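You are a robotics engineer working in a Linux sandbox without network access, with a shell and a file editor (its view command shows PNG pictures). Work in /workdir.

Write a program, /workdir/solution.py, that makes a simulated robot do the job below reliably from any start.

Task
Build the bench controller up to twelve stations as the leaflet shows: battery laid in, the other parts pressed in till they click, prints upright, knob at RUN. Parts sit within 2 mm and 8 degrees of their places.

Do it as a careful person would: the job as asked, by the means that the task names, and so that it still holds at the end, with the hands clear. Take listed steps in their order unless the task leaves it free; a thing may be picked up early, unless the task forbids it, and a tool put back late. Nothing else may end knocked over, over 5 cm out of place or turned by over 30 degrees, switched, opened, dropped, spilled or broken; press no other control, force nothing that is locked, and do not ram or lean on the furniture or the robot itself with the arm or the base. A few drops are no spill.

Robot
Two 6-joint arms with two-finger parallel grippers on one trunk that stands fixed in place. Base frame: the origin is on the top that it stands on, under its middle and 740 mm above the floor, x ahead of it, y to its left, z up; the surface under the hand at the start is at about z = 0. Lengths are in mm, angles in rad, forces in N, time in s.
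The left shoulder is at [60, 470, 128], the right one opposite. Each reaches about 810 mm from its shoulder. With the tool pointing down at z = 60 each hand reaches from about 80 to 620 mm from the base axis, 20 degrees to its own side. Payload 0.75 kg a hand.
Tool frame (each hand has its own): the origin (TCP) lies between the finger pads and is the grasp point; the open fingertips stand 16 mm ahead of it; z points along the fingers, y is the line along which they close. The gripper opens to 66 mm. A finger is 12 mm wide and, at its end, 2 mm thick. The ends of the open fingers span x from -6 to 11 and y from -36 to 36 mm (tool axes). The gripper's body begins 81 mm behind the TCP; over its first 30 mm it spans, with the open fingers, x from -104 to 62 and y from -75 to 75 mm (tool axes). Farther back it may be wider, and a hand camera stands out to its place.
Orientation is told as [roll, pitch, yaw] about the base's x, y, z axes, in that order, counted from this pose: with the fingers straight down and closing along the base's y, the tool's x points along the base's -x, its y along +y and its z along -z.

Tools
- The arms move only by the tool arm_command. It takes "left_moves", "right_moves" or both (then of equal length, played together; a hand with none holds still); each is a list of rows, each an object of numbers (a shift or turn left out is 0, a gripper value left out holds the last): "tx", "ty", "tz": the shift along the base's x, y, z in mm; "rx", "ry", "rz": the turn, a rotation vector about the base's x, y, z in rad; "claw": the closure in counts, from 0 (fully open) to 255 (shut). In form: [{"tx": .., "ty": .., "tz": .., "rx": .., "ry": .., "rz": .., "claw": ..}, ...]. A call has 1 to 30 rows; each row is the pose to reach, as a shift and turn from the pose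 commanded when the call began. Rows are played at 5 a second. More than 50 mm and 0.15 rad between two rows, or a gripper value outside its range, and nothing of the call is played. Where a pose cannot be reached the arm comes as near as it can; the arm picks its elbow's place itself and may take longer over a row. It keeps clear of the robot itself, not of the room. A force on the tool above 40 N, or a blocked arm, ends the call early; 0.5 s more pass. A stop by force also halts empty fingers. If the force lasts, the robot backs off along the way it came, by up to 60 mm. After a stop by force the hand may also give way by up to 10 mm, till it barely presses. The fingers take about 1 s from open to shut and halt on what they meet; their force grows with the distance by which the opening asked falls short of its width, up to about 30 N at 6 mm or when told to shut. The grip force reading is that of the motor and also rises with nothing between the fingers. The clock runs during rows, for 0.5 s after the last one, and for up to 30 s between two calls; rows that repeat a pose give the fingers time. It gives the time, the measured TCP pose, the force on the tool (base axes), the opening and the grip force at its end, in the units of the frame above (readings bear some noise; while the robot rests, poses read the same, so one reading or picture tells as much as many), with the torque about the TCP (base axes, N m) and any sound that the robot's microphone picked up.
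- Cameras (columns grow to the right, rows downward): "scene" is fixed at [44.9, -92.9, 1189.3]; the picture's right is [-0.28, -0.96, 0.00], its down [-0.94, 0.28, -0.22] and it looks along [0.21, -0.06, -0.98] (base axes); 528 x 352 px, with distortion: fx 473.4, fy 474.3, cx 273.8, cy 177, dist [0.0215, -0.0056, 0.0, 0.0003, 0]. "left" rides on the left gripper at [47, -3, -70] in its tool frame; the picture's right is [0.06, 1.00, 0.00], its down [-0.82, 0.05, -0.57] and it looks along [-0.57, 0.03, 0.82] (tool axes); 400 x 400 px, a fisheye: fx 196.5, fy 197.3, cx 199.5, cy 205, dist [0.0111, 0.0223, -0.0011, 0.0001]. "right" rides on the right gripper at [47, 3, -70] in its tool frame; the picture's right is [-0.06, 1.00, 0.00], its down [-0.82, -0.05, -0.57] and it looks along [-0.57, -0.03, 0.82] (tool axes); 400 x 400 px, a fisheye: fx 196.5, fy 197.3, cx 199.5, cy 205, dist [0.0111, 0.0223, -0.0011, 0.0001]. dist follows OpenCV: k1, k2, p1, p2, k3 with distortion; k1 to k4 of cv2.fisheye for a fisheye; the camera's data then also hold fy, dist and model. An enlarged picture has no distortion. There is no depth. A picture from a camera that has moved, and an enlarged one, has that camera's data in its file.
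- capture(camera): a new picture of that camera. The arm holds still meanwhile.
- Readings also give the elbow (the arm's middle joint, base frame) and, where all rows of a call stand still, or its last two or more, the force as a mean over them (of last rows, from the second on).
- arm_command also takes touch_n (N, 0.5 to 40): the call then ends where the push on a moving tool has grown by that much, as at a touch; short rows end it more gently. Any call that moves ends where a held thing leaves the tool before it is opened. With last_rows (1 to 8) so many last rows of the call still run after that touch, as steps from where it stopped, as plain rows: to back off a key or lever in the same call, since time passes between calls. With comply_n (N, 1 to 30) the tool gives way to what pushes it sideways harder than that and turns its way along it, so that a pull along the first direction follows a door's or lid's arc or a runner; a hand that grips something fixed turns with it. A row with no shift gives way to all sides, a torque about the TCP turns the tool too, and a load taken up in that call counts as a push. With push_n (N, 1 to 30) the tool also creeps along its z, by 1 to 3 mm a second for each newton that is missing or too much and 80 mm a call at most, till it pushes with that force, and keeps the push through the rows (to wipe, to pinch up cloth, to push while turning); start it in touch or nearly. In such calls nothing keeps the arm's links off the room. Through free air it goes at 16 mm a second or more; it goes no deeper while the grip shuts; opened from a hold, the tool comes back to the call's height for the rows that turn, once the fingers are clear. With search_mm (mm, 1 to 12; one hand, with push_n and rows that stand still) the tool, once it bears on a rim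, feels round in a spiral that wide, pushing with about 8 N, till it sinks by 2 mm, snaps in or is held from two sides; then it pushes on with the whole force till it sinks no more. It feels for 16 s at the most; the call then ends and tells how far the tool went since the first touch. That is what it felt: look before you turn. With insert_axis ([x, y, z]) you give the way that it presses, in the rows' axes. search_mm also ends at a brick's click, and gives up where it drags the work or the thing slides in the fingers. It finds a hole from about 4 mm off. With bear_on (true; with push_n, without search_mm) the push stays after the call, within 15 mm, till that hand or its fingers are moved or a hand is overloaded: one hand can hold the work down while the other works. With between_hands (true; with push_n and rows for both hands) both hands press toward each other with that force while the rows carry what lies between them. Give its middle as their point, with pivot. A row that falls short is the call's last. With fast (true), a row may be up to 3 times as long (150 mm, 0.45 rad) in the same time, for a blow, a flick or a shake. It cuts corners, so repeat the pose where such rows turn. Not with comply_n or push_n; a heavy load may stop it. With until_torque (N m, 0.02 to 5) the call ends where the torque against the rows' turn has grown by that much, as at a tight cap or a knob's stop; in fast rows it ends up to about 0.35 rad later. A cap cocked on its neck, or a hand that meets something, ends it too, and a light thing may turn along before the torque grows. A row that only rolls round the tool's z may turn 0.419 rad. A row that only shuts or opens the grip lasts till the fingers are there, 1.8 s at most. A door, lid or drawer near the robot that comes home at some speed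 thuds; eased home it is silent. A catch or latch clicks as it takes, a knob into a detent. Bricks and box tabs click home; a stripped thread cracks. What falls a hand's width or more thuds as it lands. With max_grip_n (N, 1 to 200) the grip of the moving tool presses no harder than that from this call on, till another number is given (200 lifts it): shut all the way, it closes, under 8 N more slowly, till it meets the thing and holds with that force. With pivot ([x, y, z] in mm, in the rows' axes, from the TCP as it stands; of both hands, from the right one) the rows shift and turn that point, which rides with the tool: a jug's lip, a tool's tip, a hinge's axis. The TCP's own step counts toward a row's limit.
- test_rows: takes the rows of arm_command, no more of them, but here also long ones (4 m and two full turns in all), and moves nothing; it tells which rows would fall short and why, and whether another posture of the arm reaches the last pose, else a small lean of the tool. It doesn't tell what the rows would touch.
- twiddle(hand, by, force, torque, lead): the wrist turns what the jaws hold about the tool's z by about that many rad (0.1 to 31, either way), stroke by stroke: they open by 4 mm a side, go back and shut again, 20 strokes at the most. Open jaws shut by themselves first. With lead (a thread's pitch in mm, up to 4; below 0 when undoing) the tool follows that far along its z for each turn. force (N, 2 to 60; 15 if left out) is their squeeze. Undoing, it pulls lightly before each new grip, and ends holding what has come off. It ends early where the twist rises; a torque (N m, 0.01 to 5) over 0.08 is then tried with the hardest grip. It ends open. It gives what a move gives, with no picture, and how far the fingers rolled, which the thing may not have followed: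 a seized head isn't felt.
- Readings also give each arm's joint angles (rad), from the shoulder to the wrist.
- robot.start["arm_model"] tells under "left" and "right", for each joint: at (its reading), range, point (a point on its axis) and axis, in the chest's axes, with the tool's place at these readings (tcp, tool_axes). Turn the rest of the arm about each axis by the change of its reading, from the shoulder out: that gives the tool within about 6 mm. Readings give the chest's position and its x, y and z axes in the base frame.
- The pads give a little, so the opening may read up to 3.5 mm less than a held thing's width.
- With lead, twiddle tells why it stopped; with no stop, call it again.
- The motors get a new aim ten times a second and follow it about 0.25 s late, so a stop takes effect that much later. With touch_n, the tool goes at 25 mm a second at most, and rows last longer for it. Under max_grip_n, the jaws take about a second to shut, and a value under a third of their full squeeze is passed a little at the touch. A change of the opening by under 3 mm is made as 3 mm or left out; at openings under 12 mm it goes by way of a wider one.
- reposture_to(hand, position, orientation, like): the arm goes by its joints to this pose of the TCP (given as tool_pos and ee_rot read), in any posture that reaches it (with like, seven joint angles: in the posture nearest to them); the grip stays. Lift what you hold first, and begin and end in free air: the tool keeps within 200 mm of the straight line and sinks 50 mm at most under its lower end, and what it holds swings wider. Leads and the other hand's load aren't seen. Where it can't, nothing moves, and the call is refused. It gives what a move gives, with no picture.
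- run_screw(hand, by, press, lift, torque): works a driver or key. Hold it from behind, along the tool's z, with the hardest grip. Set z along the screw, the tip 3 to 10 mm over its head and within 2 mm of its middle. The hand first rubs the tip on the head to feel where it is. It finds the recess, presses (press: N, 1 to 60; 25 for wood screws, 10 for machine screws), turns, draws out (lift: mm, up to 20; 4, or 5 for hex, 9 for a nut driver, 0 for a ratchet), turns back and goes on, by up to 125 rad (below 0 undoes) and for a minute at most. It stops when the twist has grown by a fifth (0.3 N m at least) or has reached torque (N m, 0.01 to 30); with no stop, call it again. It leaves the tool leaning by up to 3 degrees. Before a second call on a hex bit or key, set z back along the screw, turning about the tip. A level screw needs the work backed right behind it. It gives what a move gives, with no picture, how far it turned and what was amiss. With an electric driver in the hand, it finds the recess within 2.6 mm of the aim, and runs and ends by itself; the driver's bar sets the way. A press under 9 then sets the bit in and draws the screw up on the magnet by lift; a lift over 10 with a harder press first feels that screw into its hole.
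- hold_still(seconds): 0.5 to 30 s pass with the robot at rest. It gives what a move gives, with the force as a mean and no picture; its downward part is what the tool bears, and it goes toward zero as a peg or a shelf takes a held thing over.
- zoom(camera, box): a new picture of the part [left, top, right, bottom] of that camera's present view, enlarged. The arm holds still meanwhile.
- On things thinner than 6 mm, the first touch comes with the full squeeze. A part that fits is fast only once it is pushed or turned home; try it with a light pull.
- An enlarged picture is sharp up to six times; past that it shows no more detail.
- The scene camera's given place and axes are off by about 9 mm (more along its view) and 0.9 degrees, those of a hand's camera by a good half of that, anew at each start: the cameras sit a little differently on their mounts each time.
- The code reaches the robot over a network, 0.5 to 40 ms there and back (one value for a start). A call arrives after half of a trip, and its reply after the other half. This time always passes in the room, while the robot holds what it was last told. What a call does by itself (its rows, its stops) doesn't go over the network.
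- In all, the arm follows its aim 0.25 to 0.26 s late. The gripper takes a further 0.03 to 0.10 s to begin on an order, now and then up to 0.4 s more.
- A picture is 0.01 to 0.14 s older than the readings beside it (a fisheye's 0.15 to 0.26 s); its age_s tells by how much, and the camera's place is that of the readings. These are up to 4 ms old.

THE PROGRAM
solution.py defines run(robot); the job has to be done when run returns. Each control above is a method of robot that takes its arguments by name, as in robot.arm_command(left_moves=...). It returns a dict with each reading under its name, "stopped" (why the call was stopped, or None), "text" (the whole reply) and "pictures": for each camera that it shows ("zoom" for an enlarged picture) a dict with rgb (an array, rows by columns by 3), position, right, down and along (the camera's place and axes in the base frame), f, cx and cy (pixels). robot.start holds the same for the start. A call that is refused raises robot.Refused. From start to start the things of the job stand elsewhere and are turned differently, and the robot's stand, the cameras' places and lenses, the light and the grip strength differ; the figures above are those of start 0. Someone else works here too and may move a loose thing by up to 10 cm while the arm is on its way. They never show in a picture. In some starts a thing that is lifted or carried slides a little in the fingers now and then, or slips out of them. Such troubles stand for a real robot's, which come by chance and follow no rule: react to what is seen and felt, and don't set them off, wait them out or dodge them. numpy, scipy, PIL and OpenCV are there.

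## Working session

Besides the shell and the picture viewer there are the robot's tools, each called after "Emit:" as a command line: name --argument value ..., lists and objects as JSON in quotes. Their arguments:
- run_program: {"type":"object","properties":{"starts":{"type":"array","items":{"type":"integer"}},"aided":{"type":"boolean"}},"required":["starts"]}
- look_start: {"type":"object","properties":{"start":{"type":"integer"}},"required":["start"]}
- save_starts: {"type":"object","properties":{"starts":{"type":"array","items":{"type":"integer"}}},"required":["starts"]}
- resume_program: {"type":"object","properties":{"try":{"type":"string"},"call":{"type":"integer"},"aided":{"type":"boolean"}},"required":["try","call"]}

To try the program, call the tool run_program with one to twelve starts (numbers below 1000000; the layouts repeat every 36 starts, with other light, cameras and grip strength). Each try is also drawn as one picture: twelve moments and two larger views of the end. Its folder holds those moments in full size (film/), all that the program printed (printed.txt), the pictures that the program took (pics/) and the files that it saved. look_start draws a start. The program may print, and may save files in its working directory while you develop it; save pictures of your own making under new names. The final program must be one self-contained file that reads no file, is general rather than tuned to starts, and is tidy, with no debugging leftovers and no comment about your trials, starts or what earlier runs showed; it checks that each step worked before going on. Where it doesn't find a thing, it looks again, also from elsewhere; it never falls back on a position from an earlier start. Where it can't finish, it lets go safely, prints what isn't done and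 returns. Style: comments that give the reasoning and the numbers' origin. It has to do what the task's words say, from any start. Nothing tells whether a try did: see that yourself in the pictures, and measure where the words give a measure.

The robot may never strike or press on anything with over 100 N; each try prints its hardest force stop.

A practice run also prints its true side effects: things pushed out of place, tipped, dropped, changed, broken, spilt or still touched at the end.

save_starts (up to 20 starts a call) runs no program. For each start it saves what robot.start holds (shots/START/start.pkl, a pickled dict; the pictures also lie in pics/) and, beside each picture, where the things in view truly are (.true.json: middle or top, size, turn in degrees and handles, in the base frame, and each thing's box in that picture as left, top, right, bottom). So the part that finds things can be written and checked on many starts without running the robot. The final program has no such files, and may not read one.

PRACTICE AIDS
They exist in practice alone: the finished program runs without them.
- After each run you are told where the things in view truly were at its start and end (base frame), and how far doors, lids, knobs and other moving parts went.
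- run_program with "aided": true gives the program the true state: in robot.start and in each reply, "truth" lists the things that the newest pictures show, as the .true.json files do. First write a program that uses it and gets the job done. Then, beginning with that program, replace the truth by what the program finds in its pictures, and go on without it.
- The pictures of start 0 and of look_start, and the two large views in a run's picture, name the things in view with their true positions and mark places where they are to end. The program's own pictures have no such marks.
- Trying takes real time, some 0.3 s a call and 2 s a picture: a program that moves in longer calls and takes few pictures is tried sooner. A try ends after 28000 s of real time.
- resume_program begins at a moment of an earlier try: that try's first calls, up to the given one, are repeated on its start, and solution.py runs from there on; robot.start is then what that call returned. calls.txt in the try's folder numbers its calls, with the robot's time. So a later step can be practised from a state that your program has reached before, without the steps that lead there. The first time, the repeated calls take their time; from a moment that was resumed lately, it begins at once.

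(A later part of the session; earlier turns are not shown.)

```bash
cd /workdir && wc -l src/*.py && cat src/00_head.py src/10_shapes.py src/20_housing.py src/22_parts.py
```

```text
    82 src/00_head.py
   117 src/10_shapes.py
    50 src/20_housing.py
   115 src/22_parts.py
   148 src/30_vision.py
    59 src/32_findhousing.py
   114 src/34_findpart.py
    31 src/40_gripper.py
    95 src/45_room.py
   257 src/50_arm.py
    58 src/55_calibration.py
   196 src/60_bench.py
   184 src/65_scout.py
   179 src/70_plan.py
    57 src/75_slide.py
   264 src/80_build.py
     9 src/90_run.py
  2015 total
"""Builds the twelve-station bench controller with two soft arms and their hand cameras."""
import copy
import itertools
import math

import cv2
import numpy as np
from scipy import ndimage
from scipy.optimize import least_squares

# ---------------------------------------------------------------------------------------------
# Geometry. Poses are 4 x 4 matrices; lengths are in mm and angles in rad.
# ---------------------------------------------------------------------------------------------

DEG = math.pi / 180
EX, EY, EZ = np.eye(3)


def turn(vector):
    """The rotation matrix of a rotation vector."""
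    return cv2.Rodrigues(np.asarray(vector, float))[0]


def rotvec(R):
    """The rotation vector of a rotation matrix."""
    v = np.array([R[2, 1] - R[1, 2], R[0, 2] - R[2, 0], R[1, 0] - R[0, 1]]) / 2
    sine, cosine = np.linalg.norm(v), (R[0, 0] + R[1, 1] + R[2, 2] - 1) / 2
    if sine < 1e-4:
        return v if cosine > 0 else cv2.Rodrigues(np.array(R[:3, :3]))[0].ravel()
    return v * math.atan2(sine, cosine) / sine


def pose(p=(0, 0, 0), R=None):
    T = np.eye(4)
    T[:3, 3] = p
    if R is not None:
        T[:3, :3] = R
    return T


def inv(T):
    return pose(-T[:3, 3] @ T[:3, :3], T[:3, :3].T)


def apply(T, points):
    return np.asarray(points) @ T[:3, :3].T + T[:3, 3]


def step(x):
    """The pose of six numbers: a shift and a rotation vector."""
    return pose(x[:3], turn(x[3:]))


def unstep(T):
    return np.concatenate([T[:3, 3], rotvec(T)])


def gap(A, B):
    """The shift and the rotation vector, in base axes, that take pose A to pose B."""
    return np.concatenate([B[:3, 3] - A[:3, 3], rotvec(B[:3, :3] @ A[:3, :3].T)])


def raised(T, height):
    return pose(EZ * height) @ T


def unit(v):
    v = np.asarray(v, float)
    return v / np.maximum(np.linalg.norm(v, axis=-1, keepdims=True), 1e-12)


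def stiffness(sigmas, frame=np.eye(4)):
    """Weights (6 x 6) that hold a body to a pose with these spreads, given in another frame.

    frame is the body's pose in that other frame; the spreads are three shifts and three turns
    about its origin.
    """
    R, p = frame[:3, :3], frame[:3, 3]
    carry = np.block([[R, np.cross(p, R.T).T], [np.zeros((3, 3)), R]])
    return carry / np.asarray(sigmas, float)[:, None]


# ---------------------------------------------------------------------------------------------
# Shapes: convex solids with flat prints on them, and the edges that a camera sees of them.
# ---------------------------------------------------------------------------------------------

def rect(x, y, width, depth):
    return np.array([[-1, -1], [1, -1], [1, 1], [-1, 1]]) * [width / 2, depth / 2] + [x, y]


def circle(x, y, diameter, sides=24):
    a = np.arange(sides) * 2 * math.pi / sides
    return np.c_[np.cos(a), np.sin(a)] * diameter / 2 + [x, y]


def keyed(width, depth, cut):
    """A rectangle with its back right corner cut off, as the plug-in parts are keyed."""
    x, y = width / 2, depth / 2
    return np.array([[-x, -y], [x, -y], [x, y - cut], [x - cut, y], [-x, y]])


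def level(outline, z):
    return np.c_[outline, np.full(len(outline), float(z))]


def face_normal(corners):
    return unit(np.cross(corners, np.roll(corners, -1, 0)).sum(0))


class Solid:
    """A convex body between two anticlockwise rings of corners; rounding is its edges' radius."""

    def __init__(self, low, high, rounding=0.0):
        n = len(low)
        self.rounding = rounding
        self.corners = np.vstack([low, high])
        self.faces = [np.array([low[i], low[(i + 1) % n], high[(i + 1) % n], high[i]])
                      for i in range(n)] + [low[::-1], high]
        self.normals = np.array([face_normal(f) for f in self.faces])
        self.offsets = (self.corners @ self.normals.T).max(0)
        self.edges = []
        for i in range(n):
            j, side = (i + 1) % n, self.normals[i]
            self.edges += [(low[i], low[j], side, self.normals[n]),
                           (high[i], high[j], side, self.normals[n + 1]),
                           (low[i], high[i], side, self.normals[(i - 1) % n])]

    def contains(self, points):
        return (points @ self.normals.T < self.offsets).all(1)

    def hides(self, points, eye, grow=-0.15):
        """Which points it hides from the eye, when grown by that much on all sides."""
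        outside = points @ self.normals.T - (self.offsets + grow)
        rate = (eye - points) @ self.normals.T
        cross = -outside / np.where(np.abs(rate) < 1e-9, 1e-9, rate)
        enter = np.where(rate < 0, cross, 0).max(1, initial=0)
        leave = np.where(rate >= 0, cross, 1).min(1, initial=1)
        return enter < leave


def prism(outline, z0, z1, rounding=0.0):
    return Solid(level(outline, z0), level(outline, z1), rounding)


class Print:
    """A flat patch, anticlockwise from outside.

    contrast is its colour less that around it (zero if that varies); a faint one may not show.
    """

    def __init__(self, corners, contrast, tag='', faint=False):
        self.corners, self.contrast, self.tag, self.faint = corners, unit(contrast), tag, faint
        self.normal = face_normal(corners)


class Shape:
    """Solids and prints, with their edges cut into pieces about `spacing` long."""

    def __init__(self, solids, prints=(), spacing=2.5, screens=()):
        self.solids, self.prints, self.screens = list(solids), list(prints), list(screens)
        self.corners = np.vstack([s.corners for s in self.solids])
        self.middle = (self.corners.min(0) + self.corners.max(0)) / 2
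        self.radius = np.linalg.norm(self.corners - self.middle, axis=1).max()
        lines = [(a, b, n1, n2, s.rounding, np.zeros(3), '', False, i)
                 for i, s in enumerate(self.solids) for a, b, n1, n2 in s.edges]
        lines += [(a, b, p.normal, p.normal, 0.0, p.contrast, p.tag, not p.faint, -1)
                  for p in self.prints for a, b in zip(p.corners, np.roll(p.corners, -1, 0))]
        pieces = []
        for a, b, n1, n2, rounding, *looks in lines:
            along, length = unit(b - a), np.linalg.norm(b - a)
            straight = max(0.85 * length - 2 * rounding, 0.5 * length)  # corners blur
            count = max(1, round(straight / spacing))
            axis = (a + b) / 2 - rounding * (n1 + n2) / (1 + n1 @ n2)
            pieces += [(axis + along * straight * ((k + 0.5) / count - 0.5), along,
                        straight / count, n1, n2, rounding, *looks) for k in range(count)]
        (self.axis, self.along, self.length, self.n1, self.n2, self.rounding, self.contrast,
         self.tag, self.bold, self.owner) = map(np.array, zip(*pieces))
        # The facets of a round side meet at under 25 degrees and show only as its outline.
        self.sharp = (self.n1 == self.n2).all(1) | ((self.n1 * self.n2).sum(1) < math.cos(25 * DEG))

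    def edges_from(self, eye):
        """The edge pieces that show: their numbers, middles, outward normals, and if outline."""
        ray = unit(eye - self.axis)
        f1, f2 = (ray * self.n1).sum(1), (ray * self.n2).sum(1)
        outline = (f1 > 0) != (f2 > 0)
        # A crease of a face seen nearly edge-on would be mixed up with the outline beside it.
        k = np.flatnonzero(outline | (self.sharp & (np.minimum(f1, f2) > 0.12)))
        outline, mean = outline[k], unit(self.n1[k] + self.n2[k])
        out = unit(np.cross(self.along[k], ray[k]))
        out[outline & ((out * mean).sum(1) < 0)] *= -1
        points = self.axis[k] + self.rounding[k, None] * np.where(outline[:, None], out, mean)
        shown = np.ones(len(k), bool)
        for solid in self.screens:
            shown &= ~solid.hides(points, eye)
        for i, solid in enumerate(self.solids if len(self.solids) > 1 else []):
            shown &= ~solid.hides(points, eye) | (self.owner[k] == i)
        return k[shown], points[shown], out[shown], outline[shown]


# ---------------------------------------------------------------------------------------------
# The housing, measured by triangulation with the hand cameras. Its frame: the origin on the
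# bench under its middle, x to the right as its prints read, y to the back, z up.
# ---------------------------------------------------------------------------------------------

LIGHTER, DARKER = np.ones(3), -np.ones(3)
HOUSING_SIZE = (294, 226)
RIM_Z, PANEL_Z = 85.0, 78.2
LEAFLET_SLOPE = 60 * DEG
SOCKET_DEPTH, SOCKET_MARGIN = 6.0, 7.2  # a socket is 3 mm of wall and 0.6 mm of play wider a side


def socket_prints(name, x, y, floor, size, contrast, pins):
    """A socket's rim, and its gold contacts, which show only while it is empty."""
    rim = rect(x, y, size[0] + SOCKET_MARGIN, size[1] + SOCKET_MARGIN)
    return [Print(level(rim, floor + SOCKET_DEPTH), contrast)] + [
        Print(level(rect(x + side * pin, y, 2.4, 8.2), floor + 0.2), (1, 0.8, 0.1), tag=name)
        for pin in pins for side in (-1, 1)]


def housing_shape():
    prints = [Print(level(outline, PANEL_Z), contrast) for outline, contrast in
              [(rect(34, 57.5, 208, 93), LIGHTER), (rect(-18, 80.9, 64, 34), DARKER),
               (rect(-18, 80.9, 57, 28.2), LIGHTER), (rect(-18, 45.9, 96, 22.1), DARKER)]
              + [(circle(-54.5 + 24.3 * i, 46, 16.1, 16), LIGHTER) for i in range(4)]
              + [(circle(x, y, 2.6, 4), DARKER) for x, y in circle(88, 58, 46.3, 8)]]
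    prints.append(Print(level(rect(49, -36, 179.2, 51.2), 52), LIGHTER))  # the six bays as one
    for i in range(6):
        x = -26 + 30 * i
        prints += socket_prints(f'bay {i + 1}', x, -36, 46, (22, 44), LIGHTER, (2.06, 6.17))[1:]
        prints += socket_prints(f'terminal {i + 1}', x, -83, 58, (20, 16), (-0.5, 1, 0), (3.68,))
    prints += socket_prints('fuse', -56, -36, 46, (16, 30), (-0.5, 0, 1), (3,))
    prints += socket_prints('common terminal', -56, -83, 58, (20, 16), LIGHTER, (3.68,))
    prints += socket_prints('sensor link', -110, 3, 68, (22, 16), (1, 0.3, 0), (4,))
    prints += socket_prints('battery', -110, 66.5, 68, (26, 48), LIGHTER, ())
    for i, y in enumerate((-44, -86)):
        prints += [Print(level(circle(-110, y, 27.2), 73), LIGHTER),
                   Print(level(circle(-110, y, 19.3), 71.8), DARKER, tag=f'cap {i + 1}')]
    walls = [rect(0, -110.5, 294, 5), rect(0, 111.5, 294, 3), rect(-145.5, 0, 3, 226),
             rect(145, 0, 4, 226), rect(34, 5, 224, 3), rect(-76.2, -52, 3, 116)]
    screens = [prism(w, 0, RIM_Z - 0.5) for w in walls] + [
        prism(rect(34, 58, 216, 100), 0, 78), prism(rect(-110, 0, 68, 220), 0, 68),
        prism(rect(34, -83, 210, 23), 0, 58)]
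    return Shape([prism(rect(0, 0, *HOUSING_SIZE), 12, RIM_Z + 0.4, rounding=1.2)], prints, 6, screens)


HOUSING = housing_shape()
HOUSING_OUTLINE = Shape(HOUSING.solids, HOUSING.prints[:4], 6)  # nothing that repeats


# ---------------------------------------------------------------------------------------------
# The parts, as fitted to close pictures. A part's frame has the origin in the middle of its foot
# and, once it is fitted, the housing's axes.
# ---------------------------------------------------------------------------------------------

def on_side(outline, normal, distance):
    """An outline (to the right, up) on the upright face with this outward normal."""
    return outline @ np.array([np.cross(EZ, normal), EZ]) + normal * distance


def lathe(*rings):
    """A round body from its diameters at rising heights."""
    return [Solid(level(circle(0, 0, d0), z0), level(circle(0, 0, d1), z1))
            for (d0, z0), (d1, z1) in zip(rings, rings[1:]) if z1 > z0]


class Kind:
    """A kind of part.

    colour is its RGB as a share of the bench's. Each grip is the point that the fingertips pinch,
    the line that they close along, the width there, and a cost for the less handy ones. rests
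    are the ways up that it can lie, and a round part may be fitted at any turn.
    """

    def __init__(self, name, shape, colour, grips, rests=(EZ, EX, -EX, EY, -EY, -EZ), is_round=False):
        self.name, self.shape, self.colour = name, shape, np.array(colour)
        self.grips, self.is_round = grips, is_round
        self.rests = [self.lying(up) for up in rests]

    def lying(self, up):
        """Its pose with that side up and its middle over the origin."""
        axis = np.cross(up, EZ) if abs(up[2]) < 1 else EX
        T = pose(R=turn(axis * math.acos(up[2]))) @ pose(-self.shape.middle)
        return raised(T, -apply(T, self.shape.corners)[:, 2].min())


# Fingertips stay 10 mm above a part's foot, which leaves 4 mm over its socket's rim.
MODULE = Kind(
    'module',
    Shape([prism(keyed(22, 44, 5), 0, 22, 0.4), prism(rect(0, -2.7, 15.6, 6), 20, 32, 0.7)],
          [Print(on_side(rect(side[0] * (7.05 * i - 12.1), 13.3, 1.7, 11.4), side, 11), DARKER, faint=True)
           for i in range(4) for side in (EX, -EX)]  # vents
          + [Print(level(rect(0, 9.4, 19, 13), 22), LIGHTER)]),  # label
    (0.28, 0.29, 0.33),
    [((0, -2.7, 24.5), EY, 6, 0), ((0, 0, 11), EY, 44, 0.1), ((0, -2.7, 16), EZ, 32, 0.8),
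     ((0, -17.5, 11), EZ, 22, 2), ((0, 12, 11), EZ, 22, 1.2)])
BLOCK = Shape(
    [prism(keyed(20, 16, 5), 0, 19, 0.3)],
    [Print(level(circle(x, -1.2, 5.8, 10), 19.5), np.zeros(3)) for x in (-4.1, 4.1)]  # screws
    + [Print(on_side(rect(x, 10.5, 4.4, 5.2), -EY, 8), DARKER) for x in (-4.1, 4.1)],  # wire holes
    spacing=1.8)
BLOCK_GRIPS = [((0, 0, 10), EY, 16, 0), ((0, -1, 10), EX, 20, 0.3)]
GREEN_BLOCK = Kind('green block', BLOCK, (0.32, 0.64, 0.44), BLOCK_GRIPS)
WHITE_BLOCK = Kind('white block', BLOCK, (0.8, 0.81, 0.87), BLOCK_GRIPS)
FUSE = Kind(
    'fuse carrier',
    Shape([prism(keyed(16, 30, 5), 0, 21, 0.4)],
          [Print(level(rect(-4.3, -1.6, 1.2, 5.7), 21), LIGHTER)], spacing=1.8),  # a letter's stem
    (0.33, 0.5, 0.96),
    [((0, 0, 11), EY, 30, 0), ((0, 0, 11), EX, 16, 0), ((0, 0, 10.5), EZ, 21, 0.3)])
LINK = Kind(
    'sensor link',
    Shape([prism(keyed(22, 16, 5), 0, 18.2, 0.4)],
          [Print(level(rect(x, -1.9, 1.1, 5.1), 18.2), DARKER) for x in (-7.6, -3.2, 4)],  # letters' stems
          spacing=1.8),
    (0.93, 0.55, 0.32),
    [((0, 0, 10), EY, 16, 0), ((0, -1, 10), EX, 22, 0.3)])
BATTERY = Kind(
    'battery',
    Shape([prism(rect(0, -1.5, 26, 45), 0, 16.2, 1.5)],
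          [Print(level(rect(0, 14.15, 24, 10.9), 17), (-1, -1, 0))],  # the black band by the studs
          screens=[prism(rect(-6.4, 22.5, 6, 3), 5.5, 11.5), prism(rect(6.4, 22.5, 8.6, 3), 4, 13)]),
    (0.85, 0.7, 0.28),
    [((0, -2, 10), EX, 26, 0), ((0, -13, 10), EX, 26, 2), ((0, 9, 10), EX, 26, 2), ((0, 0, 9), EY, 48, 3)])
CAP = Kind(
    'cap', Shape(lathe((17.6, 0), (17.6, 6), (24, 5), (24, 16), (22, 17))),
    (0.88, 0.31, 0.36),
    [((0, 0, 9), turn(EZ * k * 30 * DEG) @ EY, 24, 0) for k in range(6)],
    rests=(EZ, EX, -EZ), is_round=True)
KNOB = Kind(
    'knob',
    Shape([*lathe((41, 0), (41, 5), (36, 8)), prism(rect(0, 0, 10.4, 37.5), 5, 20, 2.2)],
          [Print(level(rect(0, 10.5, 2.5, 13.3), 20), LIGHTER)]),  # the pointer; RUN lies to the back
    (0.25, 0.26, 0.3),
    [((0, 0, 11.5), EX, 10.4, 0), ((0, 0, 12), EY, 37.5, 1.5)],
    rests=(EZ, -EZ))
COVER = Kind(
    'cover',
    Shape([prism(rect(0, 0, 215.4, 109.4), 0, 2, 0.3), prism(rect(0, 0, 33.5, 12), 1, 17.5, 1.0)],
          [Print(level(rect(35.4, 37.9, 121.5, 17.2), 2), (1, 0.5, -0.3))], spacing=4),  # yellow label
    (0.31, 0.47, 0.44),
    [((0, 0, 6.5), EY, 12, 0), ((0, 0, 6.5), EX, 33.5, 5)],
    rests=(EZ,))


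class Socket:
    """A part's place in the housing; it first meets the socket `depth` above that."""

    def __init__(self, name, kind, place, depth=SOCKET_DEPTH, snaps=True):
        self.name, self.kind, self.place, self.depth, self.snaps = name, kind, pose(place), depth, snaps


# The leaflet's steps 2 to 8, in order.
JOB = [*[Socket(f'bay {i + 1}', MODULE, (-26 + 30 * i, -36, 46)) for i in range(6)],
       *[Socket(f'terminal {i + 1}', GREEN_BLOCK, (-26 + 30 * i, -83, 58)) for i in range(6)],
       Socket('fuse', FUSE, (-56, -36, 46)),
       Socket('common terminal', WHITE_BLOCK, (-56, -83, 58)),
       Socket('sensor link', LINK, (-110, 3, 68)),
       Socket('battery', BATTERY, (-110, 66.5, 68), snaps=False),
       Socket('cap 1', CAP, (-110, -44, 68), depth=5),
       Socket('cap 2', CAP, (-110, -86, 68), depth=5),
       Socket('knob', KNOB, (88, 58, 79), depth=9),
       Socket('cover', COVER, (34.3, -52.3, 80), depth=5)]
```

```bash
cd /workdir && cat src/30_vision.py src/32_findhousing.py src/34_findpart.py
```

```text
# ---------------------------------------------------------------------------------------------
# Measuring a shape's pose in a picture by its edges.
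# ---------------------------------------------------------------------------------------------

class Picture:
    """An enlarged picture, which is free of distortion.

    camera is its pose in the base frame, and bench the colour that the bench has in it.
    """

    def __init__(self, data, camera, bench=None):
        self.rgb = data['rgb'].astype(np.float32)
        self.f, self.centre = data['f'], np.array([data['cx'], data['cy']])
        self.size = np.array(self.rgb.shape[1::-1])
        self.camera, self.bench = camera, bench

    def project(self, points):
        """Pixels of points that are given in the camera's frame."""
        return points[..., :2] / np.maximum(points[..., 2:], 1e-3) * self.f + self.centre

    def pixels(self, points):
        """Pixels of points that are given in the base frame."""
        return self.project(apply(inv(self.camera), points))

    def scale_at(self, point):
        """Pixels per mm at a point of the base frame."""
        return self.f / max((point - self.camera[:3, 3]) @ self.camera[:3, 2], 20)

    def holds(self, pixels, margin=2):
        return ((pixels >= margin) & (pixels <= self.size - 1 - margin)).all(-1)

    def on_level(self, pixels, z):
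        """Where the rays through these pixels meet the height z."""
        flat = (np.asarray(pixels) - self.centre) / self.f
        rays = np.concatenate([flat, np.ones_like(flat[..., :1])], -1) @ self.camera[:3, :3].T
        eye = self.camera[:3, 3]
        return eye + rays * (z - eye[2]) / np.minimum(rays[..., 2:], -1e-3)


def stated_camera(data):
    """A camera's pose as a picture's data state it; their rounded axes are squared up."""
    U, _, V = np.linalg.svd(np.array([data['right'], data['down'], data['along']]).T)
    return pose(data['position'], U @ V)


def sample(image, pixels):
    pixels = pixels.astype(np.float32)
    return cv2.remap(image, pixels[..., 0], pixels[..., 1], cv2.INTER_LINEAR,
                     borderMode=cv2.BORDER_REPLICATE)


class Edges:
    """The edge pieces of a shape at pose T that lie in a picture.

    blockers are (solid, pose) pairs that may stand in the way; prints whose tag is in `covered`
    are left out.
    """

    def __init__(self, picture, shape, T, blockers=(), covered=()):
        seen = inv(picture.camera) @ T
        k, points, out, outline = shape.edges_from(inv(seen)[:3, 3])
        in_camera = apply(seen, points)
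        keep = picture.holds(picture.project(in_camera)) & (in_camera[:, 2] > 20)
        if covered:
            keep &= ~np.isin(shape.tag[k], list(covered))
        for solid, place in blockers:
            back = inv(place)
            keep &= ~solid.hides(apply(back @ T, points), apply(back, picture.camera[:3, 3]), 0.5)
        self.picture, self.shape = picture, shape
        self.index, self.points, self.outline = k[keep], points[keep], outline[keep]
        self.pixels = picture.project(in_camera[keep])
        half = shape.along[self.index] * shape.length[self.index, None] / 2
        self.half = picture.project(apply(seen, self.points + half)) - self.pixels
        self.normal = unit(self.half[:, ::-1] * [1, -1])
        outward = picture.project(apply(seen, self.points + 0.1 * out[keep])) - self.pixels
        self.normal[(self.normal * outward).sum(1) < 0] *= -1

    def candidates(self, reach, most=4):
        """Offsets (px) and strengths (0 to 1) of the clearest steps across each piece."""
        across = np.arange(-math.ceil(reach) - 8, math.ceil(reach) + 9)
        line = self.pixels[:, None] + across[:, None] * self.normal[:, None]
        profile = np.mean([sample(self.picture.rgb, line + t * self.half[:, None])
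                           for t in np.linspace(-0.86, 0.86, 7)], 0)
        # Taking off the broad slope leaves sharp steps and drops soft shadows.
        broad, narrow = (ndimage.gaussian_filter1d(profile, width, axis=1, order=1, mode='nearest')
                         for width in (4.0, 1.0))
        fall, contrast = -narrow, self.shape.contrast[self.index]
        slope = np.where(contrast.any(1)[:, None], (fall * contrast[:, None]).sum(2),
                         np.linalg.norm(fall, axis=2))
        a, b, c = slope[:, 6:-8], slope[:, 7:-7], slope[:, 8:-6]
        floor = 0.8 + 0.006 * profile[:, 7:-7].mean(2)  # what grain gives, in grey levels a pixel
        sharp = b - np.maximum((broad * unit(narrow)).sum(2), 0)[:, 7:-7]
        clear = np.where((b > a) & (b >= c) & (sharp > 0), sharp / floor, 0)
        offset = across[7:-7] + 0.5 * (a - c) / np.minimum(a - 2 * b + c, -1e-6)
        best = np.argsort(-clear, 1)[:, :most]
        clear, offset = np.take_along_axis(clear, best, 1), np.take_along_axis(offset, best, 1)
        # Sharpening leaves faint echoes beside a strong step, so each counts against the strongest.
        strength = clear ** 2 / (clear ** 2 + 1 + (0.25 * clear[:, :1]) ** 2)
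        return np.where(clear > 0, offset, 0), strength


class Fit:
    """A shape's pose in the base frame as found in one picture.

    support is the share of its edges that were found, count how many were looked for, and
    information the inverse covariance that they give, for a step in the shape's own frame.
    """

    def __init__(self, T, support=0.0, count=0, information=None, edges=None, found=None):
        self.T, self.support, self.count = T, support, count
        self.information, self.edges, self.found = information, edges, found


def fit_edges(picture, shape, T, hold, reach, blockers=(), covered=(), prior=None):
    """Moves the pose T till the shape's edges lie on the picture's.

    The search begins `reach` pixels to either side and narrows by halves. Each piece is drawn
    to all steps near it by their likelihood, so clutter and missing edges do little harm.
    `hold` (see stiffness) ties the result to `prior`, or to T.
    """
    prior, to_camera = T if prior is None else prior, inv(picture.camera)
    while True:
        edges = Edges(picture, shape, T, blockers, covered)
        if len(edges.index) < 8:
            return Fit(T)
        offset, strength = edges.candidates(reach + 1)
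        for spread in np.maximum(reach * np.array([0.6, 0.5, 0.4, 0.3]), 0.6):
            seen = to_camera @ T
            X = apply(seen, edges.points)
            miss = offset - ((picture.project(X) - edges.pixels) * edges.normal).sum(1)[:, None]
            like = strength * np.exp(-0.5 * (miss / spread) ** 2)
            share = like / (like.sum(1, keepdims=True) + 0.15)
            depth = -(edges.normal * X[:, :2]).sum(1) / X[:, 2]
            push = np.c_[edges.normal, depth] * (picture.f / X[:, 2:]) @ seen[:3, :3]
            # Pieces of one edge err together, so none is trusted to better than a pixel.
            noise = max(spread, 1.0)
            J = np.c_[push, np.cross(edges.points, push)] / noise
            information = (J * share.sum(1)[:, None]).T @ J
            pull = J.T @ (share * miss).sum(1) / noise - hold.T @ hold @ unstep(inv(prior) @ T)
            T = T @ step(np.linalg.solve(information + hold.T @ hold, pull))
        if reach <= 2:
            # The shapes are true to about 0.15 mm.
            slack = np.hypot(0.8, 0.15 * picture.f / X[:, 2:])
            found = (strength * np.exp(-0.5 * (miss / slack) ** 2)).max(1)
            return Fit(T, found.mean(), len(found), information, edges, found)
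        reach = max(reach / 2, 2)


def top_view(picture, T, size, scale):
    """The picture laid on the x-y plane of pose T (size in mm, scale in px/mm), and its mask."""
    u, v = np.meshgrid(*[(np.arange(round(s * scale)) + 0.5) / scale - s / 2 for s in size])
    pixels = picture.pixels(apply(T, np.dstack([u, v, 0 * u])))
    return sample(picture.rgb, np.clip(pixels, -9, 9999)), picture.holds(pixels, 0)


def find_housing(picture, blockers=()):
    """Finds the housing, which faces the robot somewhere in front of it, by its light panel."""
    scale, size, plane = 0.25, np.array([900, 1300]), pose((350, 0, PANEL_Z))
    view, mask = top_view(picture, plane, size, 2 * scale)
    grey = np.where(mask, view.mean(2), picture.rgb.mean()).astype(np.float32)
    grey = cv2.GaussianBlur(cv2.resize(grey, None, fx=0.5, fy=0.5), (0, 0), 1)
    # Greys as against the bench's: the box, the panel, its key bar and its display.
    patches = [(rect(0, 0, 320, 252), 0.8), (rect(0, 0, *HOUSING_SIZE), 0.25),
               (rect(34, 57.5, 208, 93), 0.9), (rect(-18, 46, 96, 22), 0.5), (rect(-18, 81, 64, 34), 0.5)]
    guesses = []
    for yaw in np.arange(-150, -29, 6) * DEG:
        pattern = np.zeros((103, 103), np.float32)
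        for outline, value in patches:
            corners = outline @ turn(EZ * yaw)[:2, :2].T * scale + 51
            cv2.fillConvexPoly(pattern, np.round(corners * 8).astype(np.int32), value, shift=3)
        window = (pattern > 0) / np.count_nonzero(pattern)
        pattern[pattern > 0] -= pattern[pattern > 0].mean()
        variance = cv2.filter2D(grey * grey, -1, window) - cv2.filter2D(grey, -1, window) ** 2
        _, score, _, at = cv2.minMaxLoc(cv2.filter2D(grey, -1, pattern) / np.sqrt(variance + 100))
        shift = (np.array(at) + 0.5) / scale - size / 2
        guesses.append((score, plane @ pose((*shift, -PANEL_Z), turn(EZ * yaw))))
    fits = []
    for _, T in sorted(guesses, key=lambda g: -g[0])[:4]:
        pixel = picture.f / np.linalg.norm(T[:3, 3] - picture.camera[:3, 3])
        hold = stiffness([20, 20, 20, 0.06, 0.06, 0.1])
        rough = fit_edges(picture, HOUSING_OUTLINE, T, hold, max(20 * pixel, 6), blockers)
        fits.append(fit_edges(picture, HOUSING, rough.T, hold, 4, blockers))
    return max(fits, key=lambda fit: fit.support * fit.count)


def find_leaflet(views, housing):
    """The leaflet's pose in the housing's frame: x along its foot, y up its slope.

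    It stands behind the housing, and the two dark figures in its lowest row give it away.
    """
    spots = np.array(list(itertools.product(np.arange(-204, 205, 12), np.arange(12, 97, 12))))
    dark = (np.abs(np.abs(spots) - [101, 53]) < [46, 33]).all(1)
    shifts = level(np.array(list(itertools.product(range(-140, 141, 4), range(160, 341, 3)))), 0)
    turns = [pose(R=turn(EZ * yaw * DEG) @ turn(EX * LEAFLET_SLOPE)) for yaw in range(-16, 17)]
    scores = np.zeros((len(turns), len(shifts)))
    for picture, blockers in views:
        grey = cv2.GaussianBlur(picture.rgb.mean(2), (0, 0), 1)
        for solid, place in blockers:
            outline = cv2.convexHull(picture.pixels(apply(place, solid.corners)).astype(np.int32))
            cv2.fillConvexPoly(grey, outline, float(np.median(picture.rgb)))
        for score, T in zip(scores, turns):
            seen = sample(grey, picture.pixels(apply(housing, apply(T, level(spots, 0)) + shifts[:, None])))
            score += seen[:, ~dark].mean(1) - seen[:, dark].mean(1)
    row, column = np.unravel_index(scores.argmax(), scores.shape)
    return pose(shifts[column]) @ turns[row]


def likeness(rgb, bench, kind):
    """How like the kind's colour (0 to 1) each pixel is, in light or in shade."""
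    colour = (rgb + 4) / bench
    brightness = np.linalg.norm(colour, axis=-1) / np.linalg.norm(kind.colour)
    hue_error = np.linalg.norm(unit(colour) - unit(kind.colour), axis=-1)
    # Glare pales a colour, so the stronger it is the more it may differ.
    allowed = 0.07 + 0.25 * np.linalg.norm(unit(kind.colour) - unit(LIGHTER))
    return np.clip(2.5 - 2 * hue_error / allowed, 0, 1) * np.clip((2.0 - brightness) / 0.5, 0, 1)


def evidence(fit):
    """How well a fit explains the picture, in mm of edge: found ones count, missing ones count against.

    An outline always shows, while a crease between like faces often doesn't. Bold prints count
    double, as they tell ways of lying apart that have the same outline.
    """
    if not fit.count:
        return -1.0
    edges = fit.edges
    length = 2 * np.linalg.norm(edges.half, axis=1) / edges.picture.scale_at(fit.T[:3, 3])
    return length @ np.select([edges.outline, edges.shape.bold[edges.index]],
                              [fit.found - 0.35, 2 * fit.found - 0.5], fit.found - 0.15)


def rough_poses(picture, kind, foot, reach, blockers, most=12):
    """The likeliest ways that a part lies within reach (mm) of foot, by the edges' directions."""
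    shape, scale = kind.shape, 24 / kind.shape.radius  # a turn of 10 degrees is then 4 px at most
    shift, centre = round(reach * scale), foot + EZ * shape.middle[2]
    # The picture is redrawn as if the camera looked straight at the place.
    half = 36 + shift
    along = centre - picture.camera[:3, 3]
    right = unit(np.cross(picture.camera[:3, 1], along))
    camera = pose(picture.camera[:3, 3], np.c_[right, np.cross(unit(along), right), unit(along)])
    f = scale * np.linalg.norm(along)
    u, v = np.meshgrid(*[(np.arange(2 * half + 1) - half) / f] * 2)
    blurred = cv2.GaussianBlur(picture.rgb, (0, 0), max(0.4 * picture.scale_at(centre) / scale, 0.3))
    rgb = sample(blurred, picture.pixels(apply(camera, np.dstack([u, v, np.ones_like(u)]))))
    small = Picture(dict(rgb=rgb, f=f, cx=half, cy=half), camera)
    gx, gy = cv2.Sobel(rgb, -1, 1, 0) / 8, cv2.Sobel(rgb, -1, 0, 1) / 8
    layers = []
    for angle in np.arange(12) * math.pi / 12:
        across = ((gx * math.cos(angle) + gy * math.sin(angle)) ** 2).sum(2)
        lengthwise = (gx * gx + gy * gy).sum(2) - across
        layers.append(cv2.blur(across / (across + 8 * lengthwise + 40), (3, 3)))
    layers.append(likeness(rgb, picture.bench, kind))
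    windows = np.lib.stride_tricks.sliding_window_view(np.array(layers), (2 * shift + 1,) * 2, (1, 2))

    def gather(layer, pixels, weights):
        x, y = np.clip(np.round(pixels).astype(int) - shift, 0, 72).T
        return np.tensordot(weights.astype(np.float32), windows[layer, y, x], 1)

    poses = []
    for rest in kind.rests:
        turns = []
        for yaw in np.arange(0, 10 if kind.is_round and abs(rest[2, 2]) > 0.9 else 360, 10) * DEG:
            T = pose(foot, turn(EZ * yaw)) @ rest
            edges = Edges(small, shape, T, blockers)
            length = np.linalg.norm(edges.half, axis=1)
            layer = np.round(np.arctan2(*edges.normal.T[::-1]) * 12 / math.pi).astype(int) % 12
            rim, out = edges.pixels[edges.outline], 1.5 * edges.normal[edges.outline]
            score = (gather(layer, edges.pixels, length) - 0.3 * length.sum()
                     + 0.5 * gather(12, rim - out, length[edges.outline])
                     - 0.5 * gather(12, rim + out, length[edges.outline]))
            _, best, _, at = cv2.minMaxLoc(score)
            turns.append((best, pose(small.on_level(np.array(at) + 36.0, centre[2]) - centre) @ T))
        poses += [t for i, t in enumerate(turns)
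                  if t[0] >= max(turns[i - 1][0], turns[(i + 1) % len(turns)][0])]
    return [T for _, T in sorted(poses, key=lambda p: -p[0])[:most]]


def fit_lying(picture, kind, T, blockers, reach=2.5, slack=0.3):
    """Fits a part that rests on something level; slack (mm) is how well its height is known."""
    about_middle = pose(-apply(T, kind.shape.middle)) @ T
    hold = stiffness([10, 10, slack, 0.01 * slack, 0.01 * slack, 0.2], about_middle)
    return fit_edges(picture, kind.shape, T, hold, reach * picture.scale_at(T[:3, 3]), blockers)


def find_part(picture, kind, foot, reach, blockers=(), slack=0.3):
    """Fits of the ways that a part near foot may lie, the best first."""
    fits = [fit_lying(picture, kind, T, blockers, max(2, kind.shape.radius / 9), slack)
            for T in rough_poses(picture, kind, foot, reach, blockers)]
    return sorted(fits, key=evidence, reverse=True)


def shows(fit, kind):
    """Whether a fit is of a real part: its outline is there, with the part's colour inside."""
    if evidence(fit) < 20 or fit.edges.outline.sum() < 8:
        return False
    edges, picture = fit.edges, fit.edges.picture
    rim = picture.pixels(apply(fit.T, edges.points[edges.outline]))
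    out = 1.5 * picture.scale_at(fit.T[:3, 3]) * edges.normal[edges.outline]
    inside, outside = sample(picture.rgb, np.array([rim - out, rim + out]))
    if kind is WHITE_BLOCK and np.median(inside / picture.bench) < 0.42:  # black has the same hue
        return False
    if kind is BATTERY and likeness(outside, picture.bench, COVER).mean() > 0.3:  # the cover's yellow label
        return False
    return fit.found[edges.outline].mean() > 0.5 and likeness(inside, picture.bench, kind).mean() > 0.3


def spots(view, seen, bench, kind):
    """Rows and columns where a top view (2 mm a pixel) may show a part, the likeliest first."""
    if kind is KNOB:  # it is as black as a module, and told from one in the close picture
        return []
    if kind is WHITE_BLOCK:  # it has the bench's colour, but the bench has no fine detail
        grey = view.mean(2) / bench.mean()
        like = np.minimum(np.abs(cv2.GaussianBlur(grey, (0, 0), 0.8) - cv2.GaussianBlur(grey, (0, 0), 2)) * 40, 1)
    else:
        like = likeness(view, bench, kind)
    like, size = (like * seen).astype(np.float32), kind.shape.radius / 2
    score = cv2.GaussianBlur(like, (0, 0), 0.3 * size) - cv2.GaussianBlur(like, (0, 0), 1.3 * size)
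    peaks = np.argwhere((score == ndimage.maximum_filter(score, round(2 * size))) & (score > 0.3))
    return sorted(map(tuple, peaks), key=lambda peak: -score[peak])[:2 if kind is WHITE_BLOCK else 8]
```

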